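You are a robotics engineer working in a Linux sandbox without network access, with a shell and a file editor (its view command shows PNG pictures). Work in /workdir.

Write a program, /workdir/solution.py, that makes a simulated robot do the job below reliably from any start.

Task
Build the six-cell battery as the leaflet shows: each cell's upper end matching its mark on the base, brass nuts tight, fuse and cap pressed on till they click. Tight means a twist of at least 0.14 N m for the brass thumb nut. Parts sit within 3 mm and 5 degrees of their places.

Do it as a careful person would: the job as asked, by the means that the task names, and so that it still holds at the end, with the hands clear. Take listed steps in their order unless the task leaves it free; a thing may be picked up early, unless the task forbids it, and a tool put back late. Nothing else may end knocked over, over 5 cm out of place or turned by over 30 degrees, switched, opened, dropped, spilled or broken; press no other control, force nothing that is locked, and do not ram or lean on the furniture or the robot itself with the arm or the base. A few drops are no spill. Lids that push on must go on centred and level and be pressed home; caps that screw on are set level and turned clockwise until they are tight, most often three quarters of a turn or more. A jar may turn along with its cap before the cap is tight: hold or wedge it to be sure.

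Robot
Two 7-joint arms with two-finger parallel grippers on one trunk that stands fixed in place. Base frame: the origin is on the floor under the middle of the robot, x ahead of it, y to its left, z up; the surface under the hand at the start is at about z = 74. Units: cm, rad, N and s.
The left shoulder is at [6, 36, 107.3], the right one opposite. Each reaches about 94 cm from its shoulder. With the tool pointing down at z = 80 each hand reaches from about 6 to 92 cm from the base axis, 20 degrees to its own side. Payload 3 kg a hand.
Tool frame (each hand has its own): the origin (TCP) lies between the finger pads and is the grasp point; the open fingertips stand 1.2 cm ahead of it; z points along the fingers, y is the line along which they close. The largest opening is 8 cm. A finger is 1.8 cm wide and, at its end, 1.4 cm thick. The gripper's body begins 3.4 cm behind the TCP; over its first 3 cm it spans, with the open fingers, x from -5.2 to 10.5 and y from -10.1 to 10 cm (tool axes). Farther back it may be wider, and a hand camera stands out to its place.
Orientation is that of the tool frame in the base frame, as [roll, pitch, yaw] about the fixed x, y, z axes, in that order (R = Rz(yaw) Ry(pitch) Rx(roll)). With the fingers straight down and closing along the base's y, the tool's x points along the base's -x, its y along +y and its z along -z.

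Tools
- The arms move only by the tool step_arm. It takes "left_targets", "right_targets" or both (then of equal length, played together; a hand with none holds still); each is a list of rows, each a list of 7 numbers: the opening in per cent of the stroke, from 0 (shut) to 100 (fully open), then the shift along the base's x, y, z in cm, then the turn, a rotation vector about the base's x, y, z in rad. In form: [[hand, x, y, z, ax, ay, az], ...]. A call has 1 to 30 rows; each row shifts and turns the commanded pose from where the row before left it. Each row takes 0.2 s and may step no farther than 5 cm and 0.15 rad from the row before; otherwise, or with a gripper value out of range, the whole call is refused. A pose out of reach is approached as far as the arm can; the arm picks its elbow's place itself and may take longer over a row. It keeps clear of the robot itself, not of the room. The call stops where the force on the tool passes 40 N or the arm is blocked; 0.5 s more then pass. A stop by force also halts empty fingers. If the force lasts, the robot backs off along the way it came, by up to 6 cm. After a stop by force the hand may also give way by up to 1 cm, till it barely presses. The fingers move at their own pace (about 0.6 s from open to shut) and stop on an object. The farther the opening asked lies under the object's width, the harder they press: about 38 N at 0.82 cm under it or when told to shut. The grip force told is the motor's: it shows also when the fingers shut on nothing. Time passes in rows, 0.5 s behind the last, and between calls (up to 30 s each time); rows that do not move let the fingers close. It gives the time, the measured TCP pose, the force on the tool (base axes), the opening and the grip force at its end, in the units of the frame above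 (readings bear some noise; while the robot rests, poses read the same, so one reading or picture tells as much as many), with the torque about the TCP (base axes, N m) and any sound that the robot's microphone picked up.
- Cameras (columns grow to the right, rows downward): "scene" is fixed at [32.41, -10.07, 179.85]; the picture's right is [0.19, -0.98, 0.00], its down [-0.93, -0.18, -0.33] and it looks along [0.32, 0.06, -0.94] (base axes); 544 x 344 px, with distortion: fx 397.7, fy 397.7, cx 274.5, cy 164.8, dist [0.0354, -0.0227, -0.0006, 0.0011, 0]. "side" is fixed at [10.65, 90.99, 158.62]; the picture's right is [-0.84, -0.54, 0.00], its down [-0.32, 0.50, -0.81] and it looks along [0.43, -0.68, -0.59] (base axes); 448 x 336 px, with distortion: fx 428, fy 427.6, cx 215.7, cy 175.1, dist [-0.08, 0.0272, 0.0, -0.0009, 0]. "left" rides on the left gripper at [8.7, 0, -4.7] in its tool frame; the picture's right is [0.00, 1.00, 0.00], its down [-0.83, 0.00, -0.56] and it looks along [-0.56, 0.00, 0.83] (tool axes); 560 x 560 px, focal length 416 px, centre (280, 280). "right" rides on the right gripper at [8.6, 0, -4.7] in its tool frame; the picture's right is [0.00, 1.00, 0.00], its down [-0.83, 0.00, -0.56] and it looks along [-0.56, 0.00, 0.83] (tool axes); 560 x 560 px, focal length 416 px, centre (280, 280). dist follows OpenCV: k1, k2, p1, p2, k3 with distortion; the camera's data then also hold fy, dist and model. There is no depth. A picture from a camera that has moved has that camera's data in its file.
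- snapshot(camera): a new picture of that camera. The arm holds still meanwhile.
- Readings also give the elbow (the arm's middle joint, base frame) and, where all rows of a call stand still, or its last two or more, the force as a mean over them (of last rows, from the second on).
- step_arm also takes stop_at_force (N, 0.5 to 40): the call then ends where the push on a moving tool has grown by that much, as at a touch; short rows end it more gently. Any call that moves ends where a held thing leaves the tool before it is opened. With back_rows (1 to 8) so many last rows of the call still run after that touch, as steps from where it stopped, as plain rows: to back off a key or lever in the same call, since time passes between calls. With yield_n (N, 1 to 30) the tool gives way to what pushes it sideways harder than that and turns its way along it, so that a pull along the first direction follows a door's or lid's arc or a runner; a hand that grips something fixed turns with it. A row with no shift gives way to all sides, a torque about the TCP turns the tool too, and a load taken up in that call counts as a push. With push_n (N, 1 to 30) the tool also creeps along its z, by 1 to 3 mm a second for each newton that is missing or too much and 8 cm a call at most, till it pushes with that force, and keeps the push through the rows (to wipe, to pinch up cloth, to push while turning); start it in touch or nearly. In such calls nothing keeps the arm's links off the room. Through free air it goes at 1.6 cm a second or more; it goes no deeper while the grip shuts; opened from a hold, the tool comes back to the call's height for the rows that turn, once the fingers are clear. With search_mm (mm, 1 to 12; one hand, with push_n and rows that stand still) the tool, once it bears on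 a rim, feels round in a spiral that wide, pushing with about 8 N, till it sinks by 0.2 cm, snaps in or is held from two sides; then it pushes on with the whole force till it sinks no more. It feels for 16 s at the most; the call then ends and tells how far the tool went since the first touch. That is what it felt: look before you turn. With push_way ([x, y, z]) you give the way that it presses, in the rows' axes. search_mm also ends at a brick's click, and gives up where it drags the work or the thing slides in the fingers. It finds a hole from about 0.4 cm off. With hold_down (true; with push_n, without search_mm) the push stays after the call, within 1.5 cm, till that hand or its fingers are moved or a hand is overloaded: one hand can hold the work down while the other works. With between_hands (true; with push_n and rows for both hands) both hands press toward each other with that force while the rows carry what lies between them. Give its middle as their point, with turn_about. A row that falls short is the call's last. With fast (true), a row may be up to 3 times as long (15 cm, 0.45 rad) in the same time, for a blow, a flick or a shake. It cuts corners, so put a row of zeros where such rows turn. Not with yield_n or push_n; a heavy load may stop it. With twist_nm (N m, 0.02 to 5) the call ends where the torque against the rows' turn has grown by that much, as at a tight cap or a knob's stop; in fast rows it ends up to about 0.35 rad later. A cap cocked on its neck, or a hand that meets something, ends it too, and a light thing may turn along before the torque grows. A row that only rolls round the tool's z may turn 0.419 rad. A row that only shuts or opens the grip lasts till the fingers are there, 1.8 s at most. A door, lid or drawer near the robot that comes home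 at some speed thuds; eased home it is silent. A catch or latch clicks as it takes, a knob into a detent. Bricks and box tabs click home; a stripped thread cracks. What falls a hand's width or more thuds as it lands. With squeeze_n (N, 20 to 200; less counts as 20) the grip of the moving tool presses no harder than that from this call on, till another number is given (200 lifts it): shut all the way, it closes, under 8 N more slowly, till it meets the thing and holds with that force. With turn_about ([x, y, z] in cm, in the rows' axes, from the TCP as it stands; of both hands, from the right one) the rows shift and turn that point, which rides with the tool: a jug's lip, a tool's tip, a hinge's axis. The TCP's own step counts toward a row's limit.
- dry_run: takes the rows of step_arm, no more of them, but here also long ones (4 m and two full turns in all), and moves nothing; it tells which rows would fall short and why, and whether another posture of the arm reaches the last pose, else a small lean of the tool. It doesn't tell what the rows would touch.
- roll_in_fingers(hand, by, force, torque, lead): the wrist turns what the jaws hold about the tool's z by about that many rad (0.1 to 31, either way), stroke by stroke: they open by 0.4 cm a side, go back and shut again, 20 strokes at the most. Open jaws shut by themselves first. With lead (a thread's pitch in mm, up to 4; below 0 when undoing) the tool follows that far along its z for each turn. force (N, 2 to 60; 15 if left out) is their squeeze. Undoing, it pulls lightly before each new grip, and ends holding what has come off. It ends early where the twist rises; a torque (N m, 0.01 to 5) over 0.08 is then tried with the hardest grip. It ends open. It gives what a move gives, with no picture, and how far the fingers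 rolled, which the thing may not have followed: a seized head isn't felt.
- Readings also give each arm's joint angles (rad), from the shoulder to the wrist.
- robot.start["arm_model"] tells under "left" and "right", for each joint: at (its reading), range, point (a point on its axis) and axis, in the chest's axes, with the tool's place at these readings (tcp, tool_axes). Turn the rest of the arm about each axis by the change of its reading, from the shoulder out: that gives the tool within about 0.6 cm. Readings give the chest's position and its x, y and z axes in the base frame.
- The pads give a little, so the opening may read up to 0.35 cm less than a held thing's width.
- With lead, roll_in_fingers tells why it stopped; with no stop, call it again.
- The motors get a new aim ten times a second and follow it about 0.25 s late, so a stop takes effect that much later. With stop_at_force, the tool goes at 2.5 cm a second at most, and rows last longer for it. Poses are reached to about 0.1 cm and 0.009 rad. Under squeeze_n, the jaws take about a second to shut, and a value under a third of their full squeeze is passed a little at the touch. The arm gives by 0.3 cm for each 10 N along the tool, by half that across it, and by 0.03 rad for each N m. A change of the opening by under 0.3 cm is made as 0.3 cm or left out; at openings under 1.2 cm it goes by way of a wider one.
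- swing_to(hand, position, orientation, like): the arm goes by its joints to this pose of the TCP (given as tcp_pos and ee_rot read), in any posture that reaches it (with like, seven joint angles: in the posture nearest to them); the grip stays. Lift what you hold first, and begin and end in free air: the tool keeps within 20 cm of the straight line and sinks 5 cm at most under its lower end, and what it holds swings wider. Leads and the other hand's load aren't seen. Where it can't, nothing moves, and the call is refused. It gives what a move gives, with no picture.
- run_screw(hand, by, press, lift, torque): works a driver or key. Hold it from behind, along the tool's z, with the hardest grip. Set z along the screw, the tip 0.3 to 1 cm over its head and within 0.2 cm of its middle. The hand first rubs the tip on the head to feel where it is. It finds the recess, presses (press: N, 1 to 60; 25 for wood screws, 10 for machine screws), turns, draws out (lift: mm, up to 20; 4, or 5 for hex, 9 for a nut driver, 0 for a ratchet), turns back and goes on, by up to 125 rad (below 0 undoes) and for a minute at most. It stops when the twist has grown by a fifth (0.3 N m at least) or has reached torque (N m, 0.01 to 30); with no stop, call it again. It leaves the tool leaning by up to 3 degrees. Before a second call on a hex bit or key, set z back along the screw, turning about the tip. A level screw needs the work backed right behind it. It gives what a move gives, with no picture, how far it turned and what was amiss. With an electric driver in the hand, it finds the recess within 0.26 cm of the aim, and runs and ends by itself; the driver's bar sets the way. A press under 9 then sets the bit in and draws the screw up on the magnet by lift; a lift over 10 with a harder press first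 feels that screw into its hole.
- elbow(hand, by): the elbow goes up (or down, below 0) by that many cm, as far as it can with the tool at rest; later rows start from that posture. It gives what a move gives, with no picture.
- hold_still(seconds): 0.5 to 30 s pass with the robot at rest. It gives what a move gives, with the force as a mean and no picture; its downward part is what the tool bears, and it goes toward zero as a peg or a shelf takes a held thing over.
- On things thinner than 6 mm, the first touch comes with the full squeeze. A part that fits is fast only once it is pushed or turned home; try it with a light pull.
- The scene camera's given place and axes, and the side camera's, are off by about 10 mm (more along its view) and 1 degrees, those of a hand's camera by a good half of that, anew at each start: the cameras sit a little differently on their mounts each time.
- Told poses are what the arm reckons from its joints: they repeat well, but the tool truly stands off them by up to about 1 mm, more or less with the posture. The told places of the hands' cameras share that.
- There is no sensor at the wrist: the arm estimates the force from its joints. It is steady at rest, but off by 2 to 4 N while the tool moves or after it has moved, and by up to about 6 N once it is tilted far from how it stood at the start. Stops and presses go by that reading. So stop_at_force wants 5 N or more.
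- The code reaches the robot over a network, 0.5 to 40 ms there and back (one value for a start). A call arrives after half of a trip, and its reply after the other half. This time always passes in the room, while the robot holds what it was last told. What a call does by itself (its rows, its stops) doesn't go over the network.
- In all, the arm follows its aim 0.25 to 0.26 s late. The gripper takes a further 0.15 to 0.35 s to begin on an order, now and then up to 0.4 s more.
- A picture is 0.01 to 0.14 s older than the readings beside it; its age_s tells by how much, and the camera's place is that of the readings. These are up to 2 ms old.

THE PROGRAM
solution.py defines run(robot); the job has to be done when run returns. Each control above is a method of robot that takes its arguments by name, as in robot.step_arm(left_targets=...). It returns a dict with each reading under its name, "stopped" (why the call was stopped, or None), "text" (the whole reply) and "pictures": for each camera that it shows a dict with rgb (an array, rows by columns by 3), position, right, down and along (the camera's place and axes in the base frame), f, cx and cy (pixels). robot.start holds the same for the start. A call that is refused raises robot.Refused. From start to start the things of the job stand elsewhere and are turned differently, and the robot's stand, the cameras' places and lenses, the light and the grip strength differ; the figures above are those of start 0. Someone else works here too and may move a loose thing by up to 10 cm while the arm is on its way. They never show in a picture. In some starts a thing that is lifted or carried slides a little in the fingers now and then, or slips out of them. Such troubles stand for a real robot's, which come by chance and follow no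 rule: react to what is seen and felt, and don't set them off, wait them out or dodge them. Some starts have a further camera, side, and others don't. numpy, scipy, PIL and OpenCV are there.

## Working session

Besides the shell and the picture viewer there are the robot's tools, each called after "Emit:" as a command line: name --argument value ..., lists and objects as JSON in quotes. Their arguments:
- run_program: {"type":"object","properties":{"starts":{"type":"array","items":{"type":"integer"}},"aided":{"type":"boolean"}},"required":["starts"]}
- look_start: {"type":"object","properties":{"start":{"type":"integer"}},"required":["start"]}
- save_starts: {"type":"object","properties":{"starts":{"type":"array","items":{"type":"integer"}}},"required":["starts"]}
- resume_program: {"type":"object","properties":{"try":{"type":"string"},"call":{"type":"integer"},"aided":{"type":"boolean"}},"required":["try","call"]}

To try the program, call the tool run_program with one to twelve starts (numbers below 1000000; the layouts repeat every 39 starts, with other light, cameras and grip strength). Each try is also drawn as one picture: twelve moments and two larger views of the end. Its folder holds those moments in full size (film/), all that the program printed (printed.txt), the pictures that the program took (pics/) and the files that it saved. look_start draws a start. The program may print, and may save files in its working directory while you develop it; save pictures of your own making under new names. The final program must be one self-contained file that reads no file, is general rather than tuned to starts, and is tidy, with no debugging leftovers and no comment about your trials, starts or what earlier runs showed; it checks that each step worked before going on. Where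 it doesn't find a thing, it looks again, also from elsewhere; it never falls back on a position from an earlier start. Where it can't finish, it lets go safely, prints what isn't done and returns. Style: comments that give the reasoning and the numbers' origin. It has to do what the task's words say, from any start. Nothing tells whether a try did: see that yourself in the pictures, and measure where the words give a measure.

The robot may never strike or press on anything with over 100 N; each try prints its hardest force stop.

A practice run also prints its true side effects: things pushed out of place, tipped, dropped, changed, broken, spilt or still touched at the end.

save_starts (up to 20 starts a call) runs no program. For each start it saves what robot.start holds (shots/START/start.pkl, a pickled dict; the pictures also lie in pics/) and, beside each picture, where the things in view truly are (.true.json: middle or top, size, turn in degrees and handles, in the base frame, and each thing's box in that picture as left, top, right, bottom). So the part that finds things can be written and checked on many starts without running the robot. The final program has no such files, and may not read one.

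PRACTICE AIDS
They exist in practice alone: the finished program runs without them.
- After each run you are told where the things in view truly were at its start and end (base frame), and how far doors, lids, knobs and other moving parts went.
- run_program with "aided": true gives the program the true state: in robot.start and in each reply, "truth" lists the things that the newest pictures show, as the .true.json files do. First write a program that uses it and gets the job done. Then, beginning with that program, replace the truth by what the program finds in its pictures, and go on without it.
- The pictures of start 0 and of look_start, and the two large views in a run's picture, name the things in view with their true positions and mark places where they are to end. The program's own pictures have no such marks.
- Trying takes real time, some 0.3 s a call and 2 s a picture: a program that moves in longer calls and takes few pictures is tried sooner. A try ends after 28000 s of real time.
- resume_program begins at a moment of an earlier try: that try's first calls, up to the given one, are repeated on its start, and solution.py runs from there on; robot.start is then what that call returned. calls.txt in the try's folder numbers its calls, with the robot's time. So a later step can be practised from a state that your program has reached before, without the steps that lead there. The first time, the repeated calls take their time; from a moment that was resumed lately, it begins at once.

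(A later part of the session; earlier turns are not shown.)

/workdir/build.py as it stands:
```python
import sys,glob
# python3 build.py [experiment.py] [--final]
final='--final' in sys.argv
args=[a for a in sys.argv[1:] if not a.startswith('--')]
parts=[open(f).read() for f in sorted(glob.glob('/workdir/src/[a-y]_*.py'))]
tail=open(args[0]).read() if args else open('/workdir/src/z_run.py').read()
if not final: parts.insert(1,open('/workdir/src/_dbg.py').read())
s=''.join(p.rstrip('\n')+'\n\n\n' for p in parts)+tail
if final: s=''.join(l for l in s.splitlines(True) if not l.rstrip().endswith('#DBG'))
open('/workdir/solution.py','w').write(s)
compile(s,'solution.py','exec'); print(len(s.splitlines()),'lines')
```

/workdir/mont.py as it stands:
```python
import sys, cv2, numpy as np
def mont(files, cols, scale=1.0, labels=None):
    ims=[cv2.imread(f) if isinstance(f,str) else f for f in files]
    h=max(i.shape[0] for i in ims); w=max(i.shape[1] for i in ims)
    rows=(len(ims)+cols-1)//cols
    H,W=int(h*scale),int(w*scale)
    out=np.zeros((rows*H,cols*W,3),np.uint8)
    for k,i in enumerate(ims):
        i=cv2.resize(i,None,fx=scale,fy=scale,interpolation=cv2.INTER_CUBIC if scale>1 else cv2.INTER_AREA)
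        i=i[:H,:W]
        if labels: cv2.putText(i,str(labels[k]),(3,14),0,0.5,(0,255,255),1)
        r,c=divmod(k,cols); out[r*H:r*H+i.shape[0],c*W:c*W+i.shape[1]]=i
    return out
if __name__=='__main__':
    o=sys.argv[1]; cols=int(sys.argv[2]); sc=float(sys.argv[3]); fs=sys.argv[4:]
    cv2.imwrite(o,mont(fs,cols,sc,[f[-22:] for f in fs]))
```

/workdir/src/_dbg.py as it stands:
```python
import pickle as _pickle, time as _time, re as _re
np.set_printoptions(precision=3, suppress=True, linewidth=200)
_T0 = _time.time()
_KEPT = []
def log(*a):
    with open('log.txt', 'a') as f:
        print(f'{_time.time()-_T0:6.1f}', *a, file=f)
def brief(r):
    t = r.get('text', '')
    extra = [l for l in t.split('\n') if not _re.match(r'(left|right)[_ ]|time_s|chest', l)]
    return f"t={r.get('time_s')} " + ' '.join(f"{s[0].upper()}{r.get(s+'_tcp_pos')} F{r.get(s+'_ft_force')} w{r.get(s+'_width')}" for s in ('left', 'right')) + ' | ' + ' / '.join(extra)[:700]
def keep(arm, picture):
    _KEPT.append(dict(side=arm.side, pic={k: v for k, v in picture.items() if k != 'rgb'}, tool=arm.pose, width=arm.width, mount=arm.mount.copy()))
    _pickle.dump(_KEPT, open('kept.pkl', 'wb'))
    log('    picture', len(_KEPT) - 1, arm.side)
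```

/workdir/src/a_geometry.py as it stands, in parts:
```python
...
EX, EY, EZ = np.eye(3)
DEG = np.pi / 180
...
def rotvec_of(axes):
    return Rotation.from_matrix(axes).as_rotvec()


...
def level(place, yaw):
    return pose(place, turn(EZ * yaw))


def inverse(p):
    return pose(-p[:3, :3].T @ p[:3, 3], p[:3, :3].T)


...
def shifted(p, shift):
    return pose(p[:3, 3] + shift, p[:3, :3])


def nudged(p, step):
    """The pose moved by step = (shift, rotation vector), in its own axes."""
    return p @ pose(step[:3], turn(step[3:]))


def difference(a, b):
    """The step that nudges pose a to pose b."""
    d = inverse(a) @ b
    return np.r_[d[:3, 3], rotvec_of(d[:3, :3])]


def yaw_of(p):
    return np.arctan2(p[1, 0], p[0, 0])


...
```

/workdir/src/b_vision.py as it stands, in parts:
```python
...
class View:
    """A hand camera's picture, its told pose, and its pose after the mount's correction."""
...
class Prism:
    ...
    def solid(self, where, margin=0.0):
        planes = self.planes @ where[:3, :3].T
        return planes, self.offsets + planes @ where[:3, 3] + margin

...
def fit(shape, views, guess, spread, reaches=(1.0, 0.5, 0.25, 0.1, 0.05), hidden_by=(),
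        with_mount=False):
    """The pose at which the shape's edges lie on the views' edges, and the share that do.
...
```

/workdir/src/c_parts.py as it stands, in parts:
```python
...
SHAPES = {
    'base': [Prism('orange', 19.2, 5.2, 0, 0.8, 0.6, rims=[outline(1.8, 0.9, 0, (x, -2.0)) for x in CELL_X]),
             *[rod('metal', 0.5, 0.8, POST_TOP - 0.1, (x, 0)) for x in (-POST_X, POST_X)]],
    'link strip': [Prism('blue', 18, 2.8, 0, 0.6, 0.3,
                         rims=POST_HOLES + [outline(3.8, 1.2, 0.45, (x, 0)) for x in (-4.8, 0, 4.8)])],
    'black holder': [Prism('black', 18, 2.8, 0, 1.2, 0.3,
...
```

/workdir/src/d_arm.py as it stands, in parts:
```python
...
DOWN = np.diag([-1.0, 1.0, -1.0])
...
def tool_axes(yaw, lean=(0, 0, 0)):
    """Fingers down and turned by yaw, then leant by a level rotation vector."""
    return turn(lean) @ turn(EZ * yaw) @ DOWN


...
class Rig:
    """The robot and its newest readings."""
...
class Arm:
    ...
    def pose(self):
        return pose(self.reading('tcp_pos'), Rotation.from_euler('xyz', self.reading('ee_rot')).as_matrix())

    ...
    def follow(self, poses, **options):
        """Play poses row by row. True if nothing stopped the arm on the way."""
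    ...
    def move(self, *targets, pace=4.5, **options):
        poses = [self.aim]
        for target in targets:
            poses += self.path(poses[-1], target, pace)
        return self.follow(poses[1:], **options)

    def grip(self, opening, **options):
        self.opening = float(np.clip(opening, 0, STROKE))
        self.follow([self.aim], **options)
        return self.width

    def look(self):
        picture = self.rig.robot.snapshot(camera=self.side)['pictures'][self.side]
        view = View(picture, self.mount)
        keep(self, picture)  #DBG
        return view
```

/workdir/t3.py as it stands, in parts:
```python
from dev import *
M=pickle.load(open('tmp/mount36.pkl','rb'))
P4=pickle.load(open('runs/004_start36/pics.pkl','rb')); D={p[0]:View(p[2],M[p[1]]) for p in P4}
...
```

Emit:
run_program --starts '[0,1,13]' --aided true

```text
start 0: the program ran to its end; ended at 33 s after 28 calls; force stops 0; side effects: none; picture: runs/007_start0/film.png
truly, at the start (base frame, cm): battery base middle [73.3, -0.9, 79.4], turned -91.0 degrees; link strip middle [57.4, -5.9, 74.3], turned -9.0 degrees; black cell holder middle [76.1, 21.7, 76.0], turned -91.0 degrees; grey cell holder middle [51.8, 17.7, 75.0], turned 26.0 degrees; contact board middle [85.0, 18.9, 75.6], turned 88.0 degrees; battery cover middle [70.1, 21.8, 75.9], turned -91.0 degrees; lithium cell middle [52.9, -26.4, 77.5], turned -140.0 degrees; lithium cell middle [85.1, -22.5, 78.1], turned -89.0 degrees; lithium cell middle [79.6, -30.8, 77.5], turned -11.0 degrees; lithium cell middle [90.3, -17.2, 78.1], turned -89.0 degrees; lithium cell middle [87.5, -37.8, 77.5], turned 35.0 degrees; lithium cell middle [85.2, -27.7, 78.1], turned -89.0 degrees; brass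 thumb nut middle [60.7, -19.7, 74.6], turned -132.0 degrees; brass thumb nut middle [60.4, 2.8, 74.6], turned 81.0 degrees; purple fuse middle [83.9, 3.1, 74.4], turned 160.0 degrees; red socket cap middle [64.2, 5.3, 74.8], turned 99.0 degrees
truly, at the end (base frame, cm): battery base middle [73.3, -0.9, 79.4], turned -91.0 degrees; link strip middle [57.4, -5.9, 74.3], turned -9.0 degrees; black cell holder middle [76.1, 21.7, 76.0], turned -91.0 degrees; grey cell holder middle [51.8, 17.7, 75.0], turned 26.0 degrees; contact board middle [85.0, 18.9, 75.6], turned 88.0 degrees; battery cover middle [70.1, 21.8, 75.9], turned -91.0 degrees; lithium cell middle [52.9, -26.4, 77.5], turned -140.0 degrees; lithium cell middle [85.1, -22.5, 78.1], turned -89.0 degrees; lithium cell middle [79.6, -30.8, 77.5], turned -11.0 degrees; lithium cell middle [90.3, -17.2, 78.1], turned -89.0 degrees; lithium cell middle [87.5, -37.8, 77.5], turned 35.0 degrees; lithium cell middle [85.2, -27.7, 78.1], turned -89.0 degrees; brass thumb nut middle [60.7, -19.7, 74.6], turned -132.0 degrees; brass thumb nut middle [60.4, 2.8, 74.6], turned 81.0 degrees; purple fuse middle [83.9, 3.1, 74.4], turned 160.0 degrees; red socket cap middle [64.2, 5.3, 74.8], turned 99.0 degrees

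start 1: the program ran to its end; ended at 34 s after 28 calls; force stops 0; side effects: none; picture: runs/007_start1/film.png
truly, at the start (base frame, cm): battery base middle [44.0, -0.2, 79.4], turned -173.0 degrees; link strip middle [62.4, 20.8, 75.7], turned -102.0 degrees; black cell holder middle [74.1, 14.8, 75.8], turned 73.0 degrees; grey cell holder middle [54.2, 27.4, 75.0], turned -83.0 degrees; contact board middle [78.6, 9.6, 76.4], turned -102.0 degrees; battery cover middle [68.3, 19.5, 75.9], turned -102.0 degrees; lithium cell middle [73.1, -30.3, 77.5], turned 0.0 degrees; lithium cell middle [73.8, -14.9, 78.1], turned -93.0 degrees; lithium cell middle [44.4, -13.4, 77.5], turned -10.0 degrees; lithium cell middle [79.3, -9.9, 78.1], turned -93.0 degrees; lithium cell middle [65.1, -4.7, 77.5], turned 71.0 degrees; lithium cell middle [73.5, -20.0, 78.1], turned -93.0 degrees; brass thumb nut middle [88.5, -30.6, 74.6], turned 163.0 degrees; brass thumb nut middle [49.3, -27.1, 74.6], turned 71.0 degrees; purple fuse middle [51.0, -13.1, 74.4], turned 86.0 degrees; red socket cap middle [70.7, -34.5, 74.8], turned -7.0 degrees
truly, at the end (base frame, cm): battery base middle [44.0, -0.2, 79.4], turned -173.0 degrees; link strip middle [62.4, 20.8, 75.7], turned -102.0 degrees; black cell holder middle [74.1, 14.8, 75.8], turned 73.0 degrees; grey cell holder middle [54.2, 27.4, 75.0], turned -83.0 degrees; contact board middle [78.6, 9.6, 76.4], turned -102.0 degrees; battery cover middle [68.3, 19.5, 75.9], turned -102.0 degrees; lithium cell middle [73.1, -30.3, 77.5], turned 0.0 degrees; lithium cell middle [73.8, -14.9, 78.1], turned -93.0 degrees; lithium cell middle [44.4, -13.4, 77.5], turned -10.0 degrees; lithium cell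 middle [79.3, -9.9, 78.1], turned -93.0 degrees; lithium cell middle [65.1, -4.7, 77.5], turned 71.0 degrees; lithium cell middle [73.5, -20.0, 78.1], turned -93.0 degrees; brass thumb nut middle [88.5, -30.6, 74.6], turned 163.0 degrees; brass thumb nut middle [49.3, -27.1, 74.6], turned 71.0 degrees; purple fuse middle [51.0, -13.1, 74.4], turned 86.0 degrees; red socket cap middle [70.7, -34.5, 74.8], turned -7.0 degrees

start 13: the program ran to its end; ended at 33 s after 28 calls; force stops 0; side effects: none; picture: runs/007_start13/film.png
truly, at the start (base frame, cm): battery base middle [73.9, 14.2, 79.4], turned -95.0 degrees; link strip middle [61.2, 47.4, 74.7], turned -3.0 degrees; black cell holder middle [74.2, 36.1, 76.0], turned -93.0 degrees; grey cell holder middle [49.2, 31.7, 75.5], turned 157.0 degrees; contact board middle [80.2, 35.8, 76.4], turned -93.0 degrees; battery cover middle [48.7, 13.7, 74.5], turned -129.0 degrees; lithium cell middle [80.9, 10.4, 77.5], turned -148.0 degrees; lithium cell middle [78.2, -6.2, 78.1], turned -104.0 degrees; lithium cell middle [52.1, 0.0, 77.5], turned -15.0 degrees; lithium cell middle [84.5, -2.4, 78.1], turned -104.0 degrees; lithium cell middle [60.2, -17.3, 77.5], turned 116.0 degrees; lithium cell middle [76.9, -11.2, 78.1], turned -104.0 degrees; brass thumb nut middle [64.1, -12.4, 75.2], turned 92.0 degrees; brass thumb nut middle [76.2, -22.8, 74.6], turned -83.0 degrees; purple fuse middle [60.2, 6.1, 74.4], turned 100.0 degrees; red socket cap middle [89.9, -16.8, 74.8], turned 96.0 degrees
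truly, at the end (base frame, cm): battery base middle [73.9, 14.2, 79.4], turned -95.0 degrees; link strip middle [61.2, 47.4, 74.7], turned -3.0 degrees; black cell holder middle [74.2, 36.1, 76.0], turned -93.0 degrees; grey cell holder middle [49.2, 31.7, 75.5], turned 157.0 degrees; contact board middle [80.2, 35.8, 76.4], turned -93.0 degrees; battery cover middle [48.7, 13.7, 74.5], turned -129.0 degrees; lithium cell middle [80.9, 10.4, 77.5], turned -148.0 degrees; lithium cell middle [78.2, -6.2, 78.1], turned -104.0 degrees; lithium cell middle [52.1, 0.0, 77.5], turned -15.0 degrees; lithium cell middle [84.5, -2.4, 78.1], turned -104.0 degrees; lithium cell middle [60.2, -17.3, 77.5], turned 116.0 degrees; lithium cell middle [76.9, -11.2, 78.1], turned -104.0 degrees; brass thumb nut middle [64.1, -12.4, 75.2], turned 92.0 degrees; brass thumb nut middle [76.2, -22.8, 74.6], turned -83.0 degrees; purple fuse middle [60.2, 6.1, 74.4], turned 100.0 degrees; red socket cap middle [89.9, -16.8, 74.8], turned 96.0 degrees
```

```bash
cd /workdir; ls runs; cat runs/*_start13/log.txt | cut -c1-250 | tail -42
```

```text
003_start36
004_start36
005_start36
006_start36
007_start0
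007_start1
007_start13
left_width: 8.01
left_gripper_force: 0.1
left_joint angles: [0.171, -0.319, 0.141, 2.45, 0.052, 1.005, 0.276]
left_elbow: [3.69, 35.19, 139.88]
right_tcp_pos: [60.88, -15.04, 106.12]
right_ee_rot: [-3.142, 0.0, 3.141]
right_ft_force: [0.0, 0.0, 0.0]
right_wrist_torque: [0.0, 0.0, 0.0]
right_width: 8.01
right_gripper_force: 0.1
right_joint angles: [0.288, 0.127, 0.08, 1.934, -0.01, 1.08, 0.372]
right_elbow: [17.51, -31.88, 137.6]
chest position: [-0.02, -0.0, 107.3]
chest axes: [[1.0, 0.0, 0.0], [0.0, 1.0, 0.0], [0.0, 0.0, 1.0]]
   1.1     step_arm {'right_targets': 11} t=2.8 L[47.53, 22.32, 105.63] F[-0.3, 0.1, -0.4] w8.01 R[39.87, -50.04, 109.97] F[-0.4, 0.3, -0.9] w8.01 | 
   2.0     step_arm {'left_targets': 8} t=5.6 L[40.0, 49.98, 110.07] F[0.4, -0.5, 0.0] w8.01 R[39.96, -50.02, 109.98] F[0.0, 0.7, -1.2] w8.01 | 
   2.6     step_arm {'left_targets': 3} t=6.7 L[44.99, 39.96, 109.06] F[0.0, 1.8, -0.2] w8.01 R[39.91, -50.03, 110.01] F[-0.3, 1.2, -1.4] w8.01 | 
   3.0     picture 0 left
   3.4     step_arm {'left_targets': 4} t=8.1 L[61.07, 39.98, 109.16] F[-0.7, 1.8, 0.2] w8.01 R[39.92, -50.04, 110.0] F[-0.4, 0.5, -1.7] w8.01 | 
   3.8     picture 1 left
   4.4     step_arm {'left_targets': 5} t=10.4 L[61.04, 22.12, 109.14] F[0.2, -0.6, -0.6] w8.01 R[39.99, -50.06, 109.98] F[-0.8, -0.9, -2.2] w8.01 | 
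   4.9     picture 2 left
   5.5     step_arm {'left_targets': 4} t=12.5 L[45.12, 22.03, 109.09] F[0.1, 1.3, -1.1] w8.01 R[39.96, -50.07, 110.01] F[0.0, -0.5, -1.8] w8.01 | 
   6.2     picture 3 left
   6.7     step_arm {'left_targets': 5} t=14.8 L[45.01, 4.11, 109.1] F[-0.3, 1.8, -0.1] w8.01 R[39.97, -50.06, 109.99] F[0.6, -0.4, -2.2] w8.01 | 
   7.2     picture 4 left
   7.8     step_arm {'left_targets': 4} t=16.9 L[60.95, 4.01, 109.21] F[-0.5, 1.7, -1.1] w8.01 R[39.97, -50.06, 109.99] F[0.7, -0.5, -2.3] w8.01 | 
   8.3     picture 5 left
   9.2     step_arm {'left_targets': 12} t=19.8 L[39.79, 49.98, 110.1] F[0.7, 0.8, -1.2] w8.01 R[39.98, -50.07, 109.99] F[0.0, -0.9, -2.7] w8.01 | 
   9.8     step_arm {'right_targets': 3} t=20.9 L[39.81, 49.96, 110.15] F[0.4, 0.4, -0.8] w8.01 R[45.02, -40.08, 109.01] F[1.4, 0.4, 0.2] w8.01 | 
  10.8     picture 6 right
  11.2     step_arm {'right_targets': 4} t=22.4 L[39.87, 50.0, 110.12] F[0.3, 0.6, -0.4] w8.01 R[61.05, -40.02, 109.08] F[-1.8, -0.3, -0.1] w8.01 | 
  11.7     picture 7 right
  12.1     step_arm {'right_targets': 5} t=23.9 L[39.84, 49.97, 110.13] F[-0.1, 0.7, -0.7] w8.01 R[61.0, -22.1, 109.1] F[-0.1, -0.2, 0.0] w8.01 | 
  12.5     picture 8 right
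  13.0     step_arm {'right_targets': 4} t=26.0 L[39.85, 49.99, 110.12] F[0.2, 0.9, -0.9] w8.01 R[45.11, -22.05, 109.03] F[0.2, 1.4, -1.8] w8.01 | 
  13.4     picture 9 right
  13.9     step_arm {'right_targets': 5} t=28.3 L[39.86, 49.99, 110.12] F[0.2, 1.1, -1.0] w8.01 R[45.1, -4.14, 109.13] F[0.4, -2.4, 0.0] w8.01 | 
  14.3     picture 10 right
  14.7     step_arm {'right_targets': 4} t=29.6 L[39.82, 49.99, 110.14] F[0.1, 0.7, -1.0] w8.01 R[61.06, -4.14, 109.14] F[-2.3, 0.9, 0.9] w8.01 | 
  15.1     picture 11 right
  16.0     step_arm {'right_targets': 12} t=33.3 L[39.87, 50.02, 110.12] F[-0.5, 1.1, -0.9] w8.01 R[39.96, -49.96, 110.04] F[-0.7, 1.7, -0.4] w8.01 | 
```

```bash
cd /workdir && ls runs/007_start13/pics | head -30 | tr '\n' ' '; python3 mont.py tmp/a.png 4 0.75 $(ls runs/007_start13/pics/*_{left,right}.png | grep -v 000_ | sort)
```

```text
000_left.json 000_left.png 000_right.json 000_right.png 000_scene.json 000_scene.png 000_side.json 000_side.png 005_left.json 005_left.png 007_left.json 007_left.png 009_left.json 009_left.png 012_left.json 012_left.png 014_left.json 014_left.png 016_left.json 016_left.png 020_right.json 020_right.png 022_right.json 022_right.png 024_right.json 024_right.png 027_right.json 027_right.png 029_right.json 029_right.png 
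```

View /workdir/tmp/a.png

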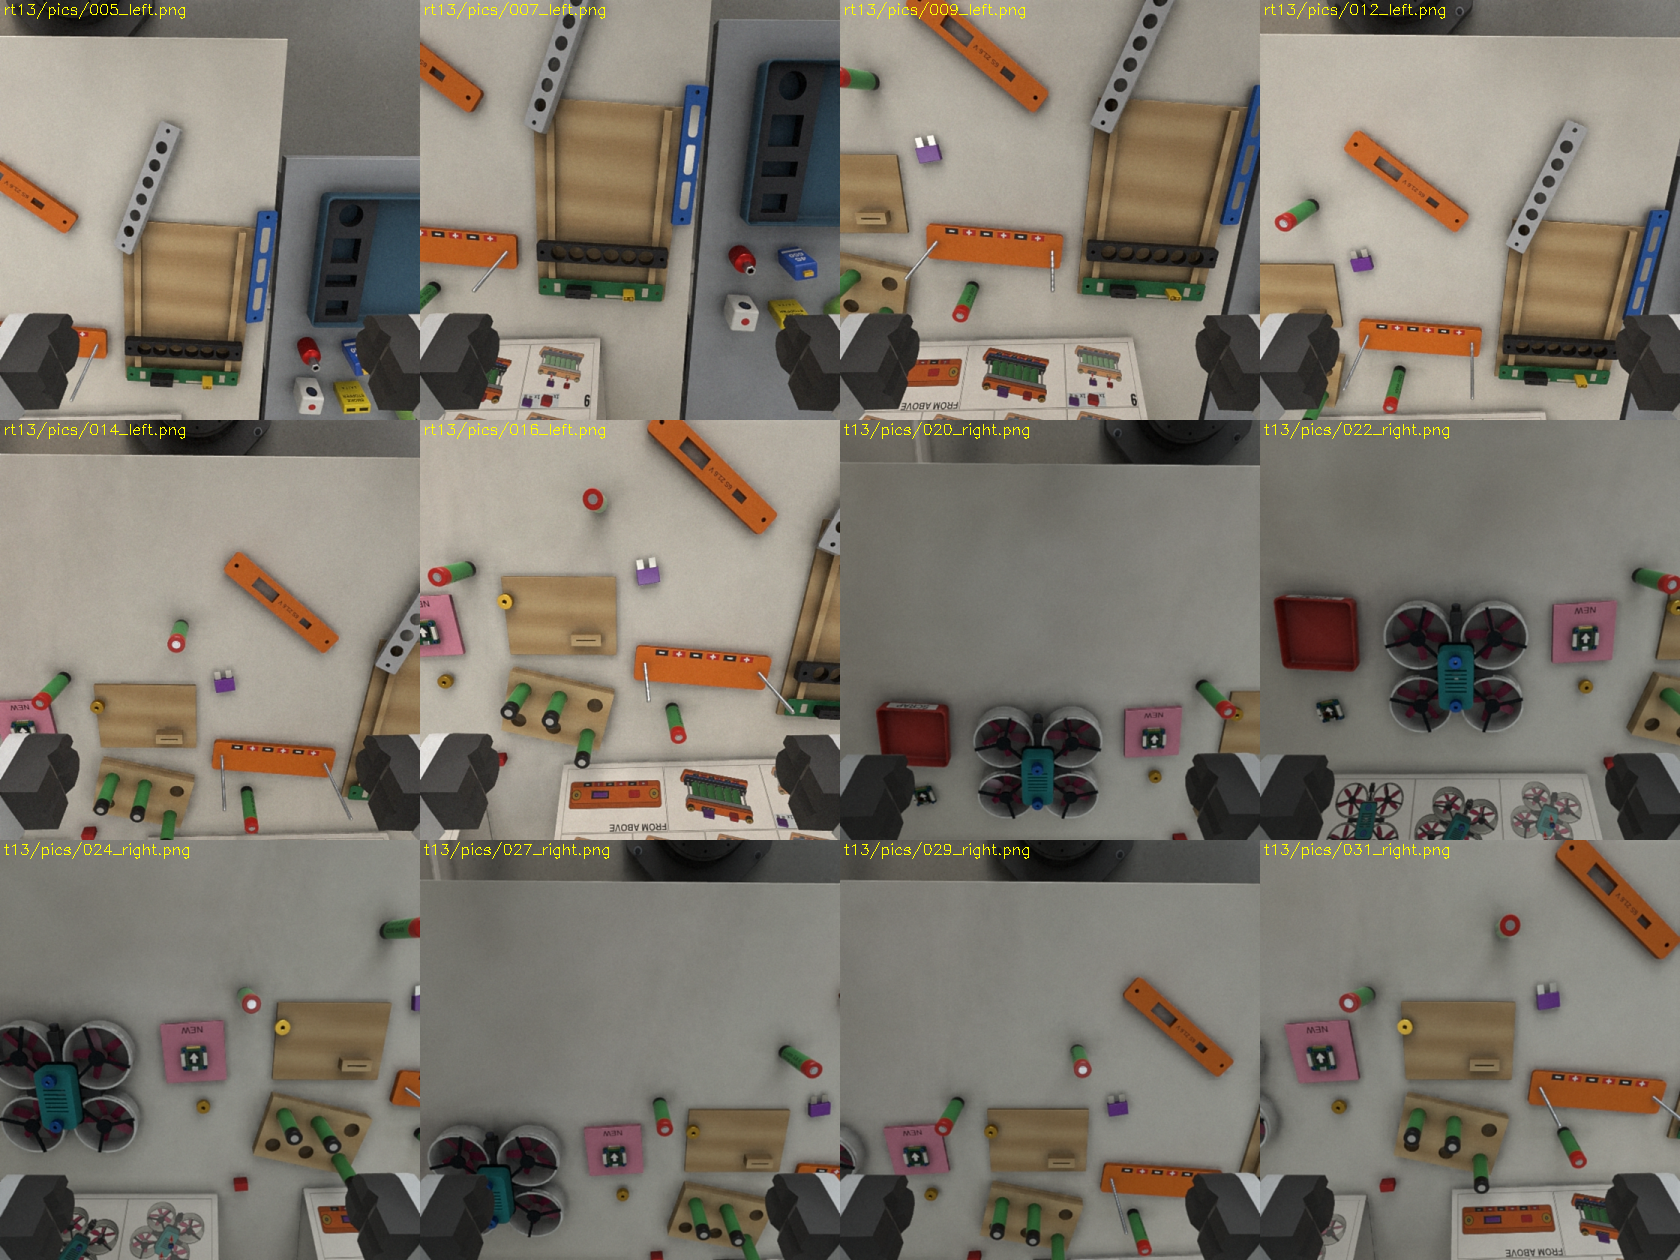

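```bash
cd /workdir && python3 - <<'E'
s=open('src/d_arm.py').read()
s=s.replace("""        view = View(picture, self.mount)
""","""        # A box round each finger, a little generous, for what the fingers hide.
        fingers = [Prism(None, 2.3, 3.0, -3.5, 1.25, 0, (0, side * (self.width / 2 + 1.45))).solid(self.pose)
                   for side in (1, -1)]
        view = View(picture, self.mount, fingers)
""")
s=s.replace("""    def grip(self""","""    def settle(self, target):
        \"\"\"Bring the measured pose within 0.25 mm of the target, also 10 cm from the TCP.

        The arm ignores steps under 1 mm and lands with a scatter that its readings show,
        so it goes 4 mm up and back, aiming off by part of its last miss.\"\"\"
        self.move(target)
        for _ in range(5):
            miss = difference(target, self.pose)
            if np.linalg.norm(miss[:2]) < 0.025 and np.abs(miss[3:]).max() < 0.003:
                return
            aim = nudged(self.aim, -0.6 * miss)
            self.follow([nudged(shifted(aim, 0.4 * EZ), np.r_[0, 0, 0, 0, 0, 0.012]), aim])

    def grip(self""")
open('src/d_arm.py','w').write(s)
import pickle,numpy as np
M=pickle.load(open('tmp/mount36.pkl','rb'))
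open('exp/common.py','w').write('''
MOUNT=%r
def setup(robot):
    rig = Rig(robot)
    L, R = Arm(rig, 'left'), Arm(rig, 'right')
    for a in (L, R):
        a.mount = np.array(MOUNT[a.side]); a.opening = min(8, a.width)
    return rig, L, R
def truth(arm, word):
    r = arm.rig.robot.snapshot(camera='scene')
    out = [(t['name'], t['centre'], t['yaw'], t['tilt']) for t in r.get('truth', []) if any(w in t['name'] for w in word.split())]
    log('TRUTH', out)
def show(p): return f"{p[:3,3]} rot {rotvec_of(p[:3,:3])/DEG}"
S=np.array([.5,.5,.5,.03,.03,.06])
def measure(arm, name, guess, hover, offs=((0,4,0),(0,-4,0)), spread=S, hidden=lambda: (), reaches=(0.5,0.25,0.1,0.05), shape=None):
    V=[]
    for o in offs:
        arm.move(hover @ pose(o)); v=arm.look(); v.solids+=list(hidden()); V.append(v)
    w,q=fit(shape or SHAPES[name],V,guess,spread,reaches)
    log('FIT',name,show(w),round(q,2)); return w
def in_hand(arm,name,guess):
    v=arm.look(); w,q=fit(SHAPES[name],[v],arm.pose@guess,[.3,.05,.3,.02,.05,.01],(0.3,0.15,0.05,0.03))
    h=inverse(arm.pose)@w; log('INHAND',name,difference(guess,h),round(q,2)); return h
def at_z(p,z): return shifted(p,EZ*(z-p[2,3]))
def park(a): a.move(at_z(a.aim,105),pose([40,50*a.sign,108],DOWN))
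'''%{k:v.tolist() for k,v in M.items()})
E
sed -i 's/^tail=open(args\[0\]).read() if args/tail="".join(open(a).read() for a in args) if args/' build.py
cat > exp/e1.py <<'E'
def run(robot):
    rig,L,R=setup(robot); park(R)
    base=level([62.4,-1.3,74.1],-95*DEG)
    for name,c,top,zb in (('link strip',[57.1,22.3,75.5],.6,.8),('black holder',[69.1,22.4,75.5],1.2,1.4)):
        w=level(c,-90*DEG)
        G=pose([-4,0,1.2+(0.1 if top<1 else 0.55)],tool_axes(0))
        w=measure(L,name,w,at_z(w@G,90))
        w=level(w[:3,3],yaw_of(w))
        L.opening=4.6
        L.move(shifted(w@G,3*EZ)); L.move(w@G,stop_at_force=6)
        L.grip(0)
        L.move(shifted(L.aim,2*EZ),pace=1); L.move(at_z(L.aim,92))
        held=in_hand(L,name,inverse(G))
        hover=base@pose([0,0,13])@inverse(held)
        base=measure(L,'base',base,hover,((0,7,0),(0,-7,0)),hidden=lambda:[p.solid(L.pose@held,.05) for p in SHAPES[name]])
        base=level(base[:3,3],yaw_of(base))
        L.settle(base@pose([0,0,11.2])@inverse(held))
        held=in_hand(L,name,held)
        log('part vs base',difference(base,L.pose@held))
        ok=L.move(shifted(L.aim,-1.6*EZ),pace=.2,stop_at_force=6)
        L.look(); log('OK',ok)
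        ok=L.move(at_z(L.aim,base[2,3]+3.3),pace=.5,stop_at_force=6)
        L.look(); log('OK',ok)
        L.grip(4.5); L.look()
        L.move(at_z(L.aim,90))
        truth(L,'base link black')
        base=measure(L,'base',base,at_z(L.aim,90),((0,7,0),(0,-7,0)),hidden=lambda:[p.solid(base@pose([0,0,zb]),.05) for p in SHAPES[name]])
        base=level(base[:3,3],yaw_of(base))
    park(L)
E
python3 build.py exp/common.py exp/e1.py
```

```text
598 lines
```

Emit:
run_program --starts '[36]' --aided true

```text
start 36: the program ran to its end; ended at 72 s after 68 calls; force stops 0; side effects: none; picture: runs/008_start36/film.png
truly, at the start (base frame, cm): battery base middle [62.4, -1.3, 79.4], turned -95.0 degrees; link strip middle [57.1, 22.3, 75.7], turned -90.0 degrees; black cell holder middle [69.1, 22.4, 76.0], turned -90.0 degrees; grey cell holder middle [39.3, -0.4, 74.6], turned 153.0 degrees; contact board middle [75.1, 22.4, 76.4], turned -90.0 degrees; battery cover middle [63.1, 22.4, 75.9], turned -90.0 degrees; lithium cell middle [46.2, -10.5, 77.5], turned 89.0 degrees; lithium cell middle [68.6, -20.6, 78.1], turned -93.0 degrees; lithium cell middle [79.9, -24.5, 77.5], turned -46.0 degrees; lithium cell middle [74.1, -15.7, 78.1], turned -93.0 degrees; lithium cell middle [73.9, -2.3, 77.5], turned -17.0 degrees; lithium cell middle [68.4, -25.8, 78.1], turned -93.0 degrees; brass thumb nut middle [53.7, -4.9, 74.6], turned 130.0 degrees; brass thumb nut middle [51.0, 0.9, 74.6], turned -24.0 degrees; purple fuse middle [78.8, -5.7, 74.4], turned 29.0 degrees; red socket cap middle [71.4, -7.3, 74.8], turned 94.0 degrees
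truly, at the end (base frame, cm): battery base middle [62.4, -1.2, 79.4], turned -95.0 degrees; link strip middle [62.4, -1.2, 75.3], turned -95.0 degrees; black cell holder middle [62.4, -1.2, 76.2], turned -95.0 degrees; grey cell holder middle [39.3, -0.4, 74.6], turned 153.0 degrees; contact board middle [75.1, 22.4, 76.4], turned -90.0 degrees; battery cover middle [63.1, 22.4, 75.9], turned -90.0 degrees; lithium cell middle [46.2, -10.5, 77.5], turned 89.0 degrees; lithium cell middle [68.6, -20.6, 78.1], turned -93.0 degrees; lithium cell middle [79.9, -24.5, 77.5], turned -46.0 degrees; lithium cell middle [74.1, -15.7, 78.1], turned -93.0 degrees; lithium cell middle [73.9, -2.3, 77.5], turned -17.0 degrees; lithium cell middle [68.4, -25.8, 78.1], turned -93.0 degrees; brass thumb nut middle [53.7, -4.9, 74.6], turned 130.0 degrees; brass thumb nut middle [51.0, 0.9, 74.6], turned -24.0 degrees; purple fuse middle [78.8, -5.7, 74.4], turned 29.0 degrees; red socket cap middle [71.4, -7.3, 74.8], turned 94.0 degrees
```

```bash
cd /workdir && cat > lg <<'E'
#!/bin/bash
# lg [n] : log of newest run
d=$(ls -d runs/* | sort | tail -1); echo $d; cat $d/log.txt
E
chmod +x lg; ./lg | grep -v picture | sed 's/ R\[.*w8.01//' | cut -c1-260
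```

```text
runs/008_start36
   0.8     step_arm {'right_targets': 8} t=2.3 L[65.55, 22.16, 112.56] F[0.4, -0.4, 0.5] w7.99 R[39.94, -49.97, 108.02] F[0.2, -0.4, -1.4] w7.99 | 
   1.8     step_arm {'left_targets': 12} t=5.2 L[61.11, 26.25, 90.01] F[0.1, -0.1, 1.7] w7.99 R[39.95, -49.98, 108.01] F[0.1, 3.0, 0.6] w7.99 | 
   2.7     step_arm {'left_targets': 2} t=6.2 L[53.04, 26.33, 90.0] F[0.2, -0.3, 1.0] w7.99 R[39.99, -49.96, 107.99] F[0.3, 0.2, 0.1] w7.99 | 
   3.1 FIT link strip [57.155 22.389 75.377] rot [  1.016  -0.969 -89.928] 0.88
   3.4     step_arm {'left_targets': 3} t=7.4 L[57.13, 26.33, 79.74] F[1.3, -0.6, 1.2] w4.61 R[39.94, -50.01, 108.02] F[0.2, -0.3, 0.0] w7.99 | 
   3.8     step_arm {'left_targets': 1, 'stop_at_force': 6} t=9.1 L[57.16, 26.35, 76.67] F[1.1, 0.1, 2.6] w4.61 R[39.97, -49.99, 108.01] F[-0.2, -0.2, -1.4] w7.99 | 
   4.4     step_arm {'left_targets': 1} t=10.7 L[57.16, 26.36, 76.67] F[1.2, 0.1, 2.6] w2.68 R[39.97, -49.99, 108.01] F[-0.1, -0.4, -1.3] w7.99 | 
   5.1     step_arm {'left_targets': 3} t=11.9 L[57.15, 26.34, 78.7] F[0.3, -0.5, 1.3] w2.68 R[39.98, -49.99, 108.0] F[0.1, -0.4, -1.4] w7.99 | 
   5.7     step_arm {'left_targets': 3} t=13.0 L[57.17, 26.39, 91.96] F[1.7, -0.1, 0.3] w2.68 R[40.0, -49.99, 107.98] F[2.0, 0.1, 0.6] w7.99 | 
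   6.1 INHAND link strip [ 0.019  0.041  0.02  -0.001 -0.002 -0.006] 0.87
   7.2     step_arm {'left_targets': 7} t=15.7 L[69.69, 2.28, 88.43] F[0.6, 0.4, -0.2] w2.68 R[39.99, -49.99, 107.99] F[1.4, -0.4, -0.3] w7.99 | 
   8.6     step_arm {'left_targets': 4} t=17.8 L[55.84, 3.27, 88.41] F[0.5, -0.4, 1.9] w2.68 R[39.99, -50.0, 107.98] F[1.0, 2.6, 0.0] w7.99 | 
   9.0 FIT base [62.468 -1.236 74.219] rot [  0.102  -0.162 -95.188] 0.77
   9.5     step_arm {'left_targets': 2} t=18.8 L[62.85, 2.77, 86.73] F[0.6, 0.0, 1.6] w2.68 R[39.95, -49.99, 108.0] F[-0.4, 0.2, 0.7] w7.99 | 
   9.9     step_arm {'left_targets': 2} t=19.8 L[62.81, 2.79, 86.75] F[0.1, 1.0, 2.5] w2.68 R[39.98, -50.0, 107.99] F[1.8, 1.6, -0.1] w7.99 | 
  10.3     step_arm {'left_targets': 2} t=20.7 L[62.75, 2.76, 86.64] F[1.2, 0.1, 2.5] w2.68 R[39.98, -50.0, 107.99] F[1.8, 1.5, 0.1] w7.99 | 
  10.7     step_arm {'left_targets': 2} t=21.6 L[62.82, 2.76, 86.65] F[0.6, -0.8, 0.6] w2.68 R[39.98, -50.0, 107.99] F[1.3, 1.6, 0.1] w7.99 | 
  11.2     step_arm {'left_targets': 2} t=22.5 L[62.7, 2.77, 86.73] F[0.7, -0.2, 2.3] w2.68 R[39.98, -50.0, 107.99] F[0.9, 1.8, -0.3] w7.99 | 
  11.6     step_arm {'left_targets': 2} t=23.5 L[62.8, 2.78, 86.72] F[0.1, -1.0, 0.9] w2.68 R[39.98, -50.0, 107.99] F[0.9, 1.8, -0.2] w7.99 | 
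  12.0 INHAND link strip [-0.004 -0.007 -0.026  0.004  0.001 -0.   ] 0.92
  12.0 part vs base [-0.014  0.003 11.195  0.004 -0.001 -0.006]
  13.0     step_arm {'left_targets': 8, 'stop_at_force': 6} t=25.6 L[62.79, 2.76, 85.1] F[0.1, -1.2, 2.5] w2.68 R[39.98, -50.0, 107.99] F[0.6, 0.9, 0.5] w7.99 | 
  13.5 OK True
  15.3     step_arm {'left_targets': 16, 'stop_at_force': 6} t=29.4 L[62.8, 2.72, 77.41] F[0.7, 0.2, 0.9] w2.68 R[39.98, -50.0, 107.99] F[0.7, 1.0, 0.4] w7.99 | 
  15.9 OK True
  16.4     step_arm {'left_targets': 1} t=30.6 L[62.77, 2.85, 77.44] F[0.2, -0.3, 1.9] w4.48 R[39.98, -50.0, 107.99] F[0.7, 1.0, 0.4] w7.99 | 
  17.1     step_arm {'left_targets': 3} t=31.9 L[62.79, 2.79, 89.98] F[-0.3, -0.5, 0.4] w4.48 R[39.97, -49.99, 108.0] F[1.7, 0.8, 0.4] w7.99 | 
  17.5 TRUTH [('battery base', [62.4, -1.2, 79.4], -95.0, 0), ('link strip', [62.4, -1.2, 75.3], -95.0, 0), ('black cell holder', [69.1, 22.4, 76.0], -90.0, 0)]
  17.8     step_arm {'left_targets': 2} t=32.9 L[69.73, 2.22, 89.85] F[-1.1, -0.8, 2.2] w4.48 R[39.96, -50.0, 108.0] F[0.6, 1.1, 0.0] w7.99 | 
  18.5     step_arm {'left_targets': 4} t=34.2 L[55.76, 3.4, 89.86] F[1.0, 1.5, 2.0] w4.48 R[40.0, -50.0, 107.98] F[1.2, 1.7, -0.2] w7.99 | 
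  18.9 FIT base [62.505 -1.24  74.175] rot [ -0.075  -0.033 -95.224] 0.73
  19.8     step_arm {'left_targets': 7} t=37.0 L[73.09, 26.34, 89.99] F[0.4, -0.2, 0.5] w4.48 R[39.98, -50.0, 107.99] F[1.2, 0.7, -1.2] w7.99 | 
  20.8     step_arm {'left_targets': 2} t=38.7 L[65.13, 26.37, 89.94] F[-0.1, 0.5, 1.2] w4.48 R[39.98, -50.01, 107.99] F[-0.1, 0.5, -0.5] w7.99 | 
  21.2 FIT black holder [69.15  22.422 75.367] rot [ -0.036  -0.021 -89.941] 0.93
  21.5     step_arm {'left_targets': 3} t=39.9 L[69.27, 26.45, 80.12] F[0.8, -0.4, 1.9] w4.48 R[39.95, -50.01, 107.99] F[1.2, 1.8, -0.7] w7.99 | 
  21.9     step_arm {'left_targets': 1, 'stop_at_force': 6} t=41.6 L[69.28, 26.47, 77.02] F[1.4, -0.8, 2.2] w4.48 R[39.98, -50.0, 107.99] F[0.9, 2.5, -1.0] w7.99 | 
  22.9     step_arm {'left_targets': 1} t=43.7 L[69.28, 26.47, 77.03] F[1.5, -0.9, 2.3] w2.75 R[39.98, -50.0, 107.99] F[0.8, 2.3, -1.1] w7.99 | 
  23.8     step_arm {'left_targets': 3} t=44.8 L[69.21, 26.45, 79.08] F[-0.1, 0.1, -1.0] w2.75 R[39.98, -50.0, 107.99] F[0.9, 2.2, -1.2] w7.99 | 
  24.5     step_arm {'left_targets': 3} t=45.9 L[69.25, 26.44, 91.88] F[1.6, 0.5, -0.4] w2.75 R[40.01, -49.99, 107.98] F[1.6, 1.0, -0.4] w7.99 | 
  24.9 INHAND black holder [ 0.135 -0.007  0.126 -0.009 -0.001 -0.013] 0.9
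  26.6     step_arm {'left_targets': 6} t=48.5 L[69.88, 2.51, 88.89] F[0.4, -0.7, 1.7] w2.75 R[39.98, -50.0, 107.99] F[-0.3, 0.2, 0.3] w7.99 | 
  28.6     step_arm {'left_targets': 4} t=50.6 L[55.88, 3.44, 88.72] F[0.5, -0.1, 0.4] w2.75 R[39.97, -49.99, 108.0] F[1.0, 0.8, -0.5] w7.99 | 
  29.3 FIT base [62.521 -1.204 74.25 ] rot [  0.106  -0.248 -95.127] 0.67
  30.3     step_arm {'left_targets': 2} t=52.3 L[62.87, 2.92, 87.05] F[0.4, 0.2, 0.6] w2.75 R[39.99, -50.0, 107.99] F[0.3, 1.7, 0.0] w7.99 | 
  30.8     step_arm {'left_targets': 2} t=53.2 L[62.81, 3.01, 87.08] F[0.6, 0.0, 1.6] w2.75 R[39.98, -49.99, 107.99] F[0.2, 1.5, 0.4] w7.99 | 
  31.4     step_arm {'left_targets': 2} t=54.2 L[62.84, 2.93, 87.07] F[0.5, 0.0, 2.2] w2.75 R[39.98, -50.0, 107.99] F[0.1, 1.4, 0.4] w7.99 | 
  31.9     step_arm {'left_targets': 2} t=55.1 L[62.84, 2.91, 87.05] F[1.7, 1.4, 1.4] w2.75 R[39.98, -50.0, 107.99] F[0.1, 1.2, 0.2] w7.99 | 
  32.7     step_arm {'left_targets': 2} t=56.0 L[62.81, 2.9, 87.1] F[1.6, 0.8, 1.2] w2.75 R[39.97, -49.99, 108.0] F[0.4, 1.5, 0.8] w7.99 | 
  33.2     step_arm {'left_targets': 2} t=56.9 L[62.84, 2.91, 87.18] F[1.5, -0.3, 1.2] w2.75 R[39.98, -50.0, 107.99] F[1.0, 1.2, 0.4] w7.99 | 
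  33.9 INHAND black holder [-0.02   0.047 -0.03  -0.001 -0.001  0.002] 0.88
  33.9 part vs base [-0.011  0.07  11.276  0.005 -0.003  0.002]
  35.1     step_arm {'left_targets': 8, 'stop_at_force': 6} t=59.1 L[62.8, 2.87, 85.47] F[0.8, -0.6, 1.9] w2.75 R[39.98, -50.0, 107.99] F[1.0, 1.2, 0.2] w7.99 | 
  35.7 OK True
  38.6     step_arm {'left_targets': 16, 'stop_at_force': 6} t=62.9 L[62.78, 2.89, 77.54] F[0.5, 0.5, 2.0] w2.75 R[39.97, -50.0, 107.99] F[0.4, 0.7, 0.5] w7.99 | 
  39.3 OK True
  39.8     step_arm {'left_targets': 1} t=64.1 L[62.79, 2.89, 77.54] F[0.5, 0.5, 2.2] w4.45 R[39.98, -50.0, 107.99] F[0.5, 0.9, 0.7] w7.99 | 
  40.7     step_arm {'left_targets': 3} t=65.2 L[62.82, 2.98, 89.97] F[-0.9, -1.3, 1.6] w4.45 R[40.01, -50.0, 107.98] F[-0.2, 0.2, 0.0] w7.99 | 
  41.2 TRUTH [('battery base', [62.4, -1.2, 79.4], -95.0, 0), ('link strip', [62.4, -1.2, 75.3], -95.0, 0), ('black cell holder', [62.4, -1.2, 76.2], -95.0, 0)]
  41.5     step_arm {'left_targets': 2} t=66.2 L[69.78, 2.37, 90.06] F[1.1, 0.0, 0.9] w4.45 R[39.97, -50.01, 107.99] F[0.6, -0.6, -0.7] w7.99 | 
  42.6     step_arm {'left_targets': 4} t=68.3 L[55.86, 3.43, 89.86] F[-1.8, -0.3, 1.0] w4.45 R[39.98, -50.0, 107.99] F[1.4, -1.3, -0.8] w7.99 | 
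  43.1 FIT base [62.544 -1.209 74.187] rot [  0.086  -0.197 -95.083] 0.68
  44.2     step_arm {'left_targets': 16} t=72.1 L[39.99, 49.95, 107.9] F[0.2, 0.0, 1.1] w4.45 R[39.98, -50.01, 107.99] F[1.4, -1.7, 0.6] w7.99 | 
```

```bash
cd /workdir && d=$(ls -d runs/* | tail -1); python3 mont.py tmp/a.png 4 0.75 $(ls $d/pics/*_left.png | grep -v 000_ | sort | sed -n '3,4p;6,9p;14,15p;18,21p')
```

```text
(no output)
```

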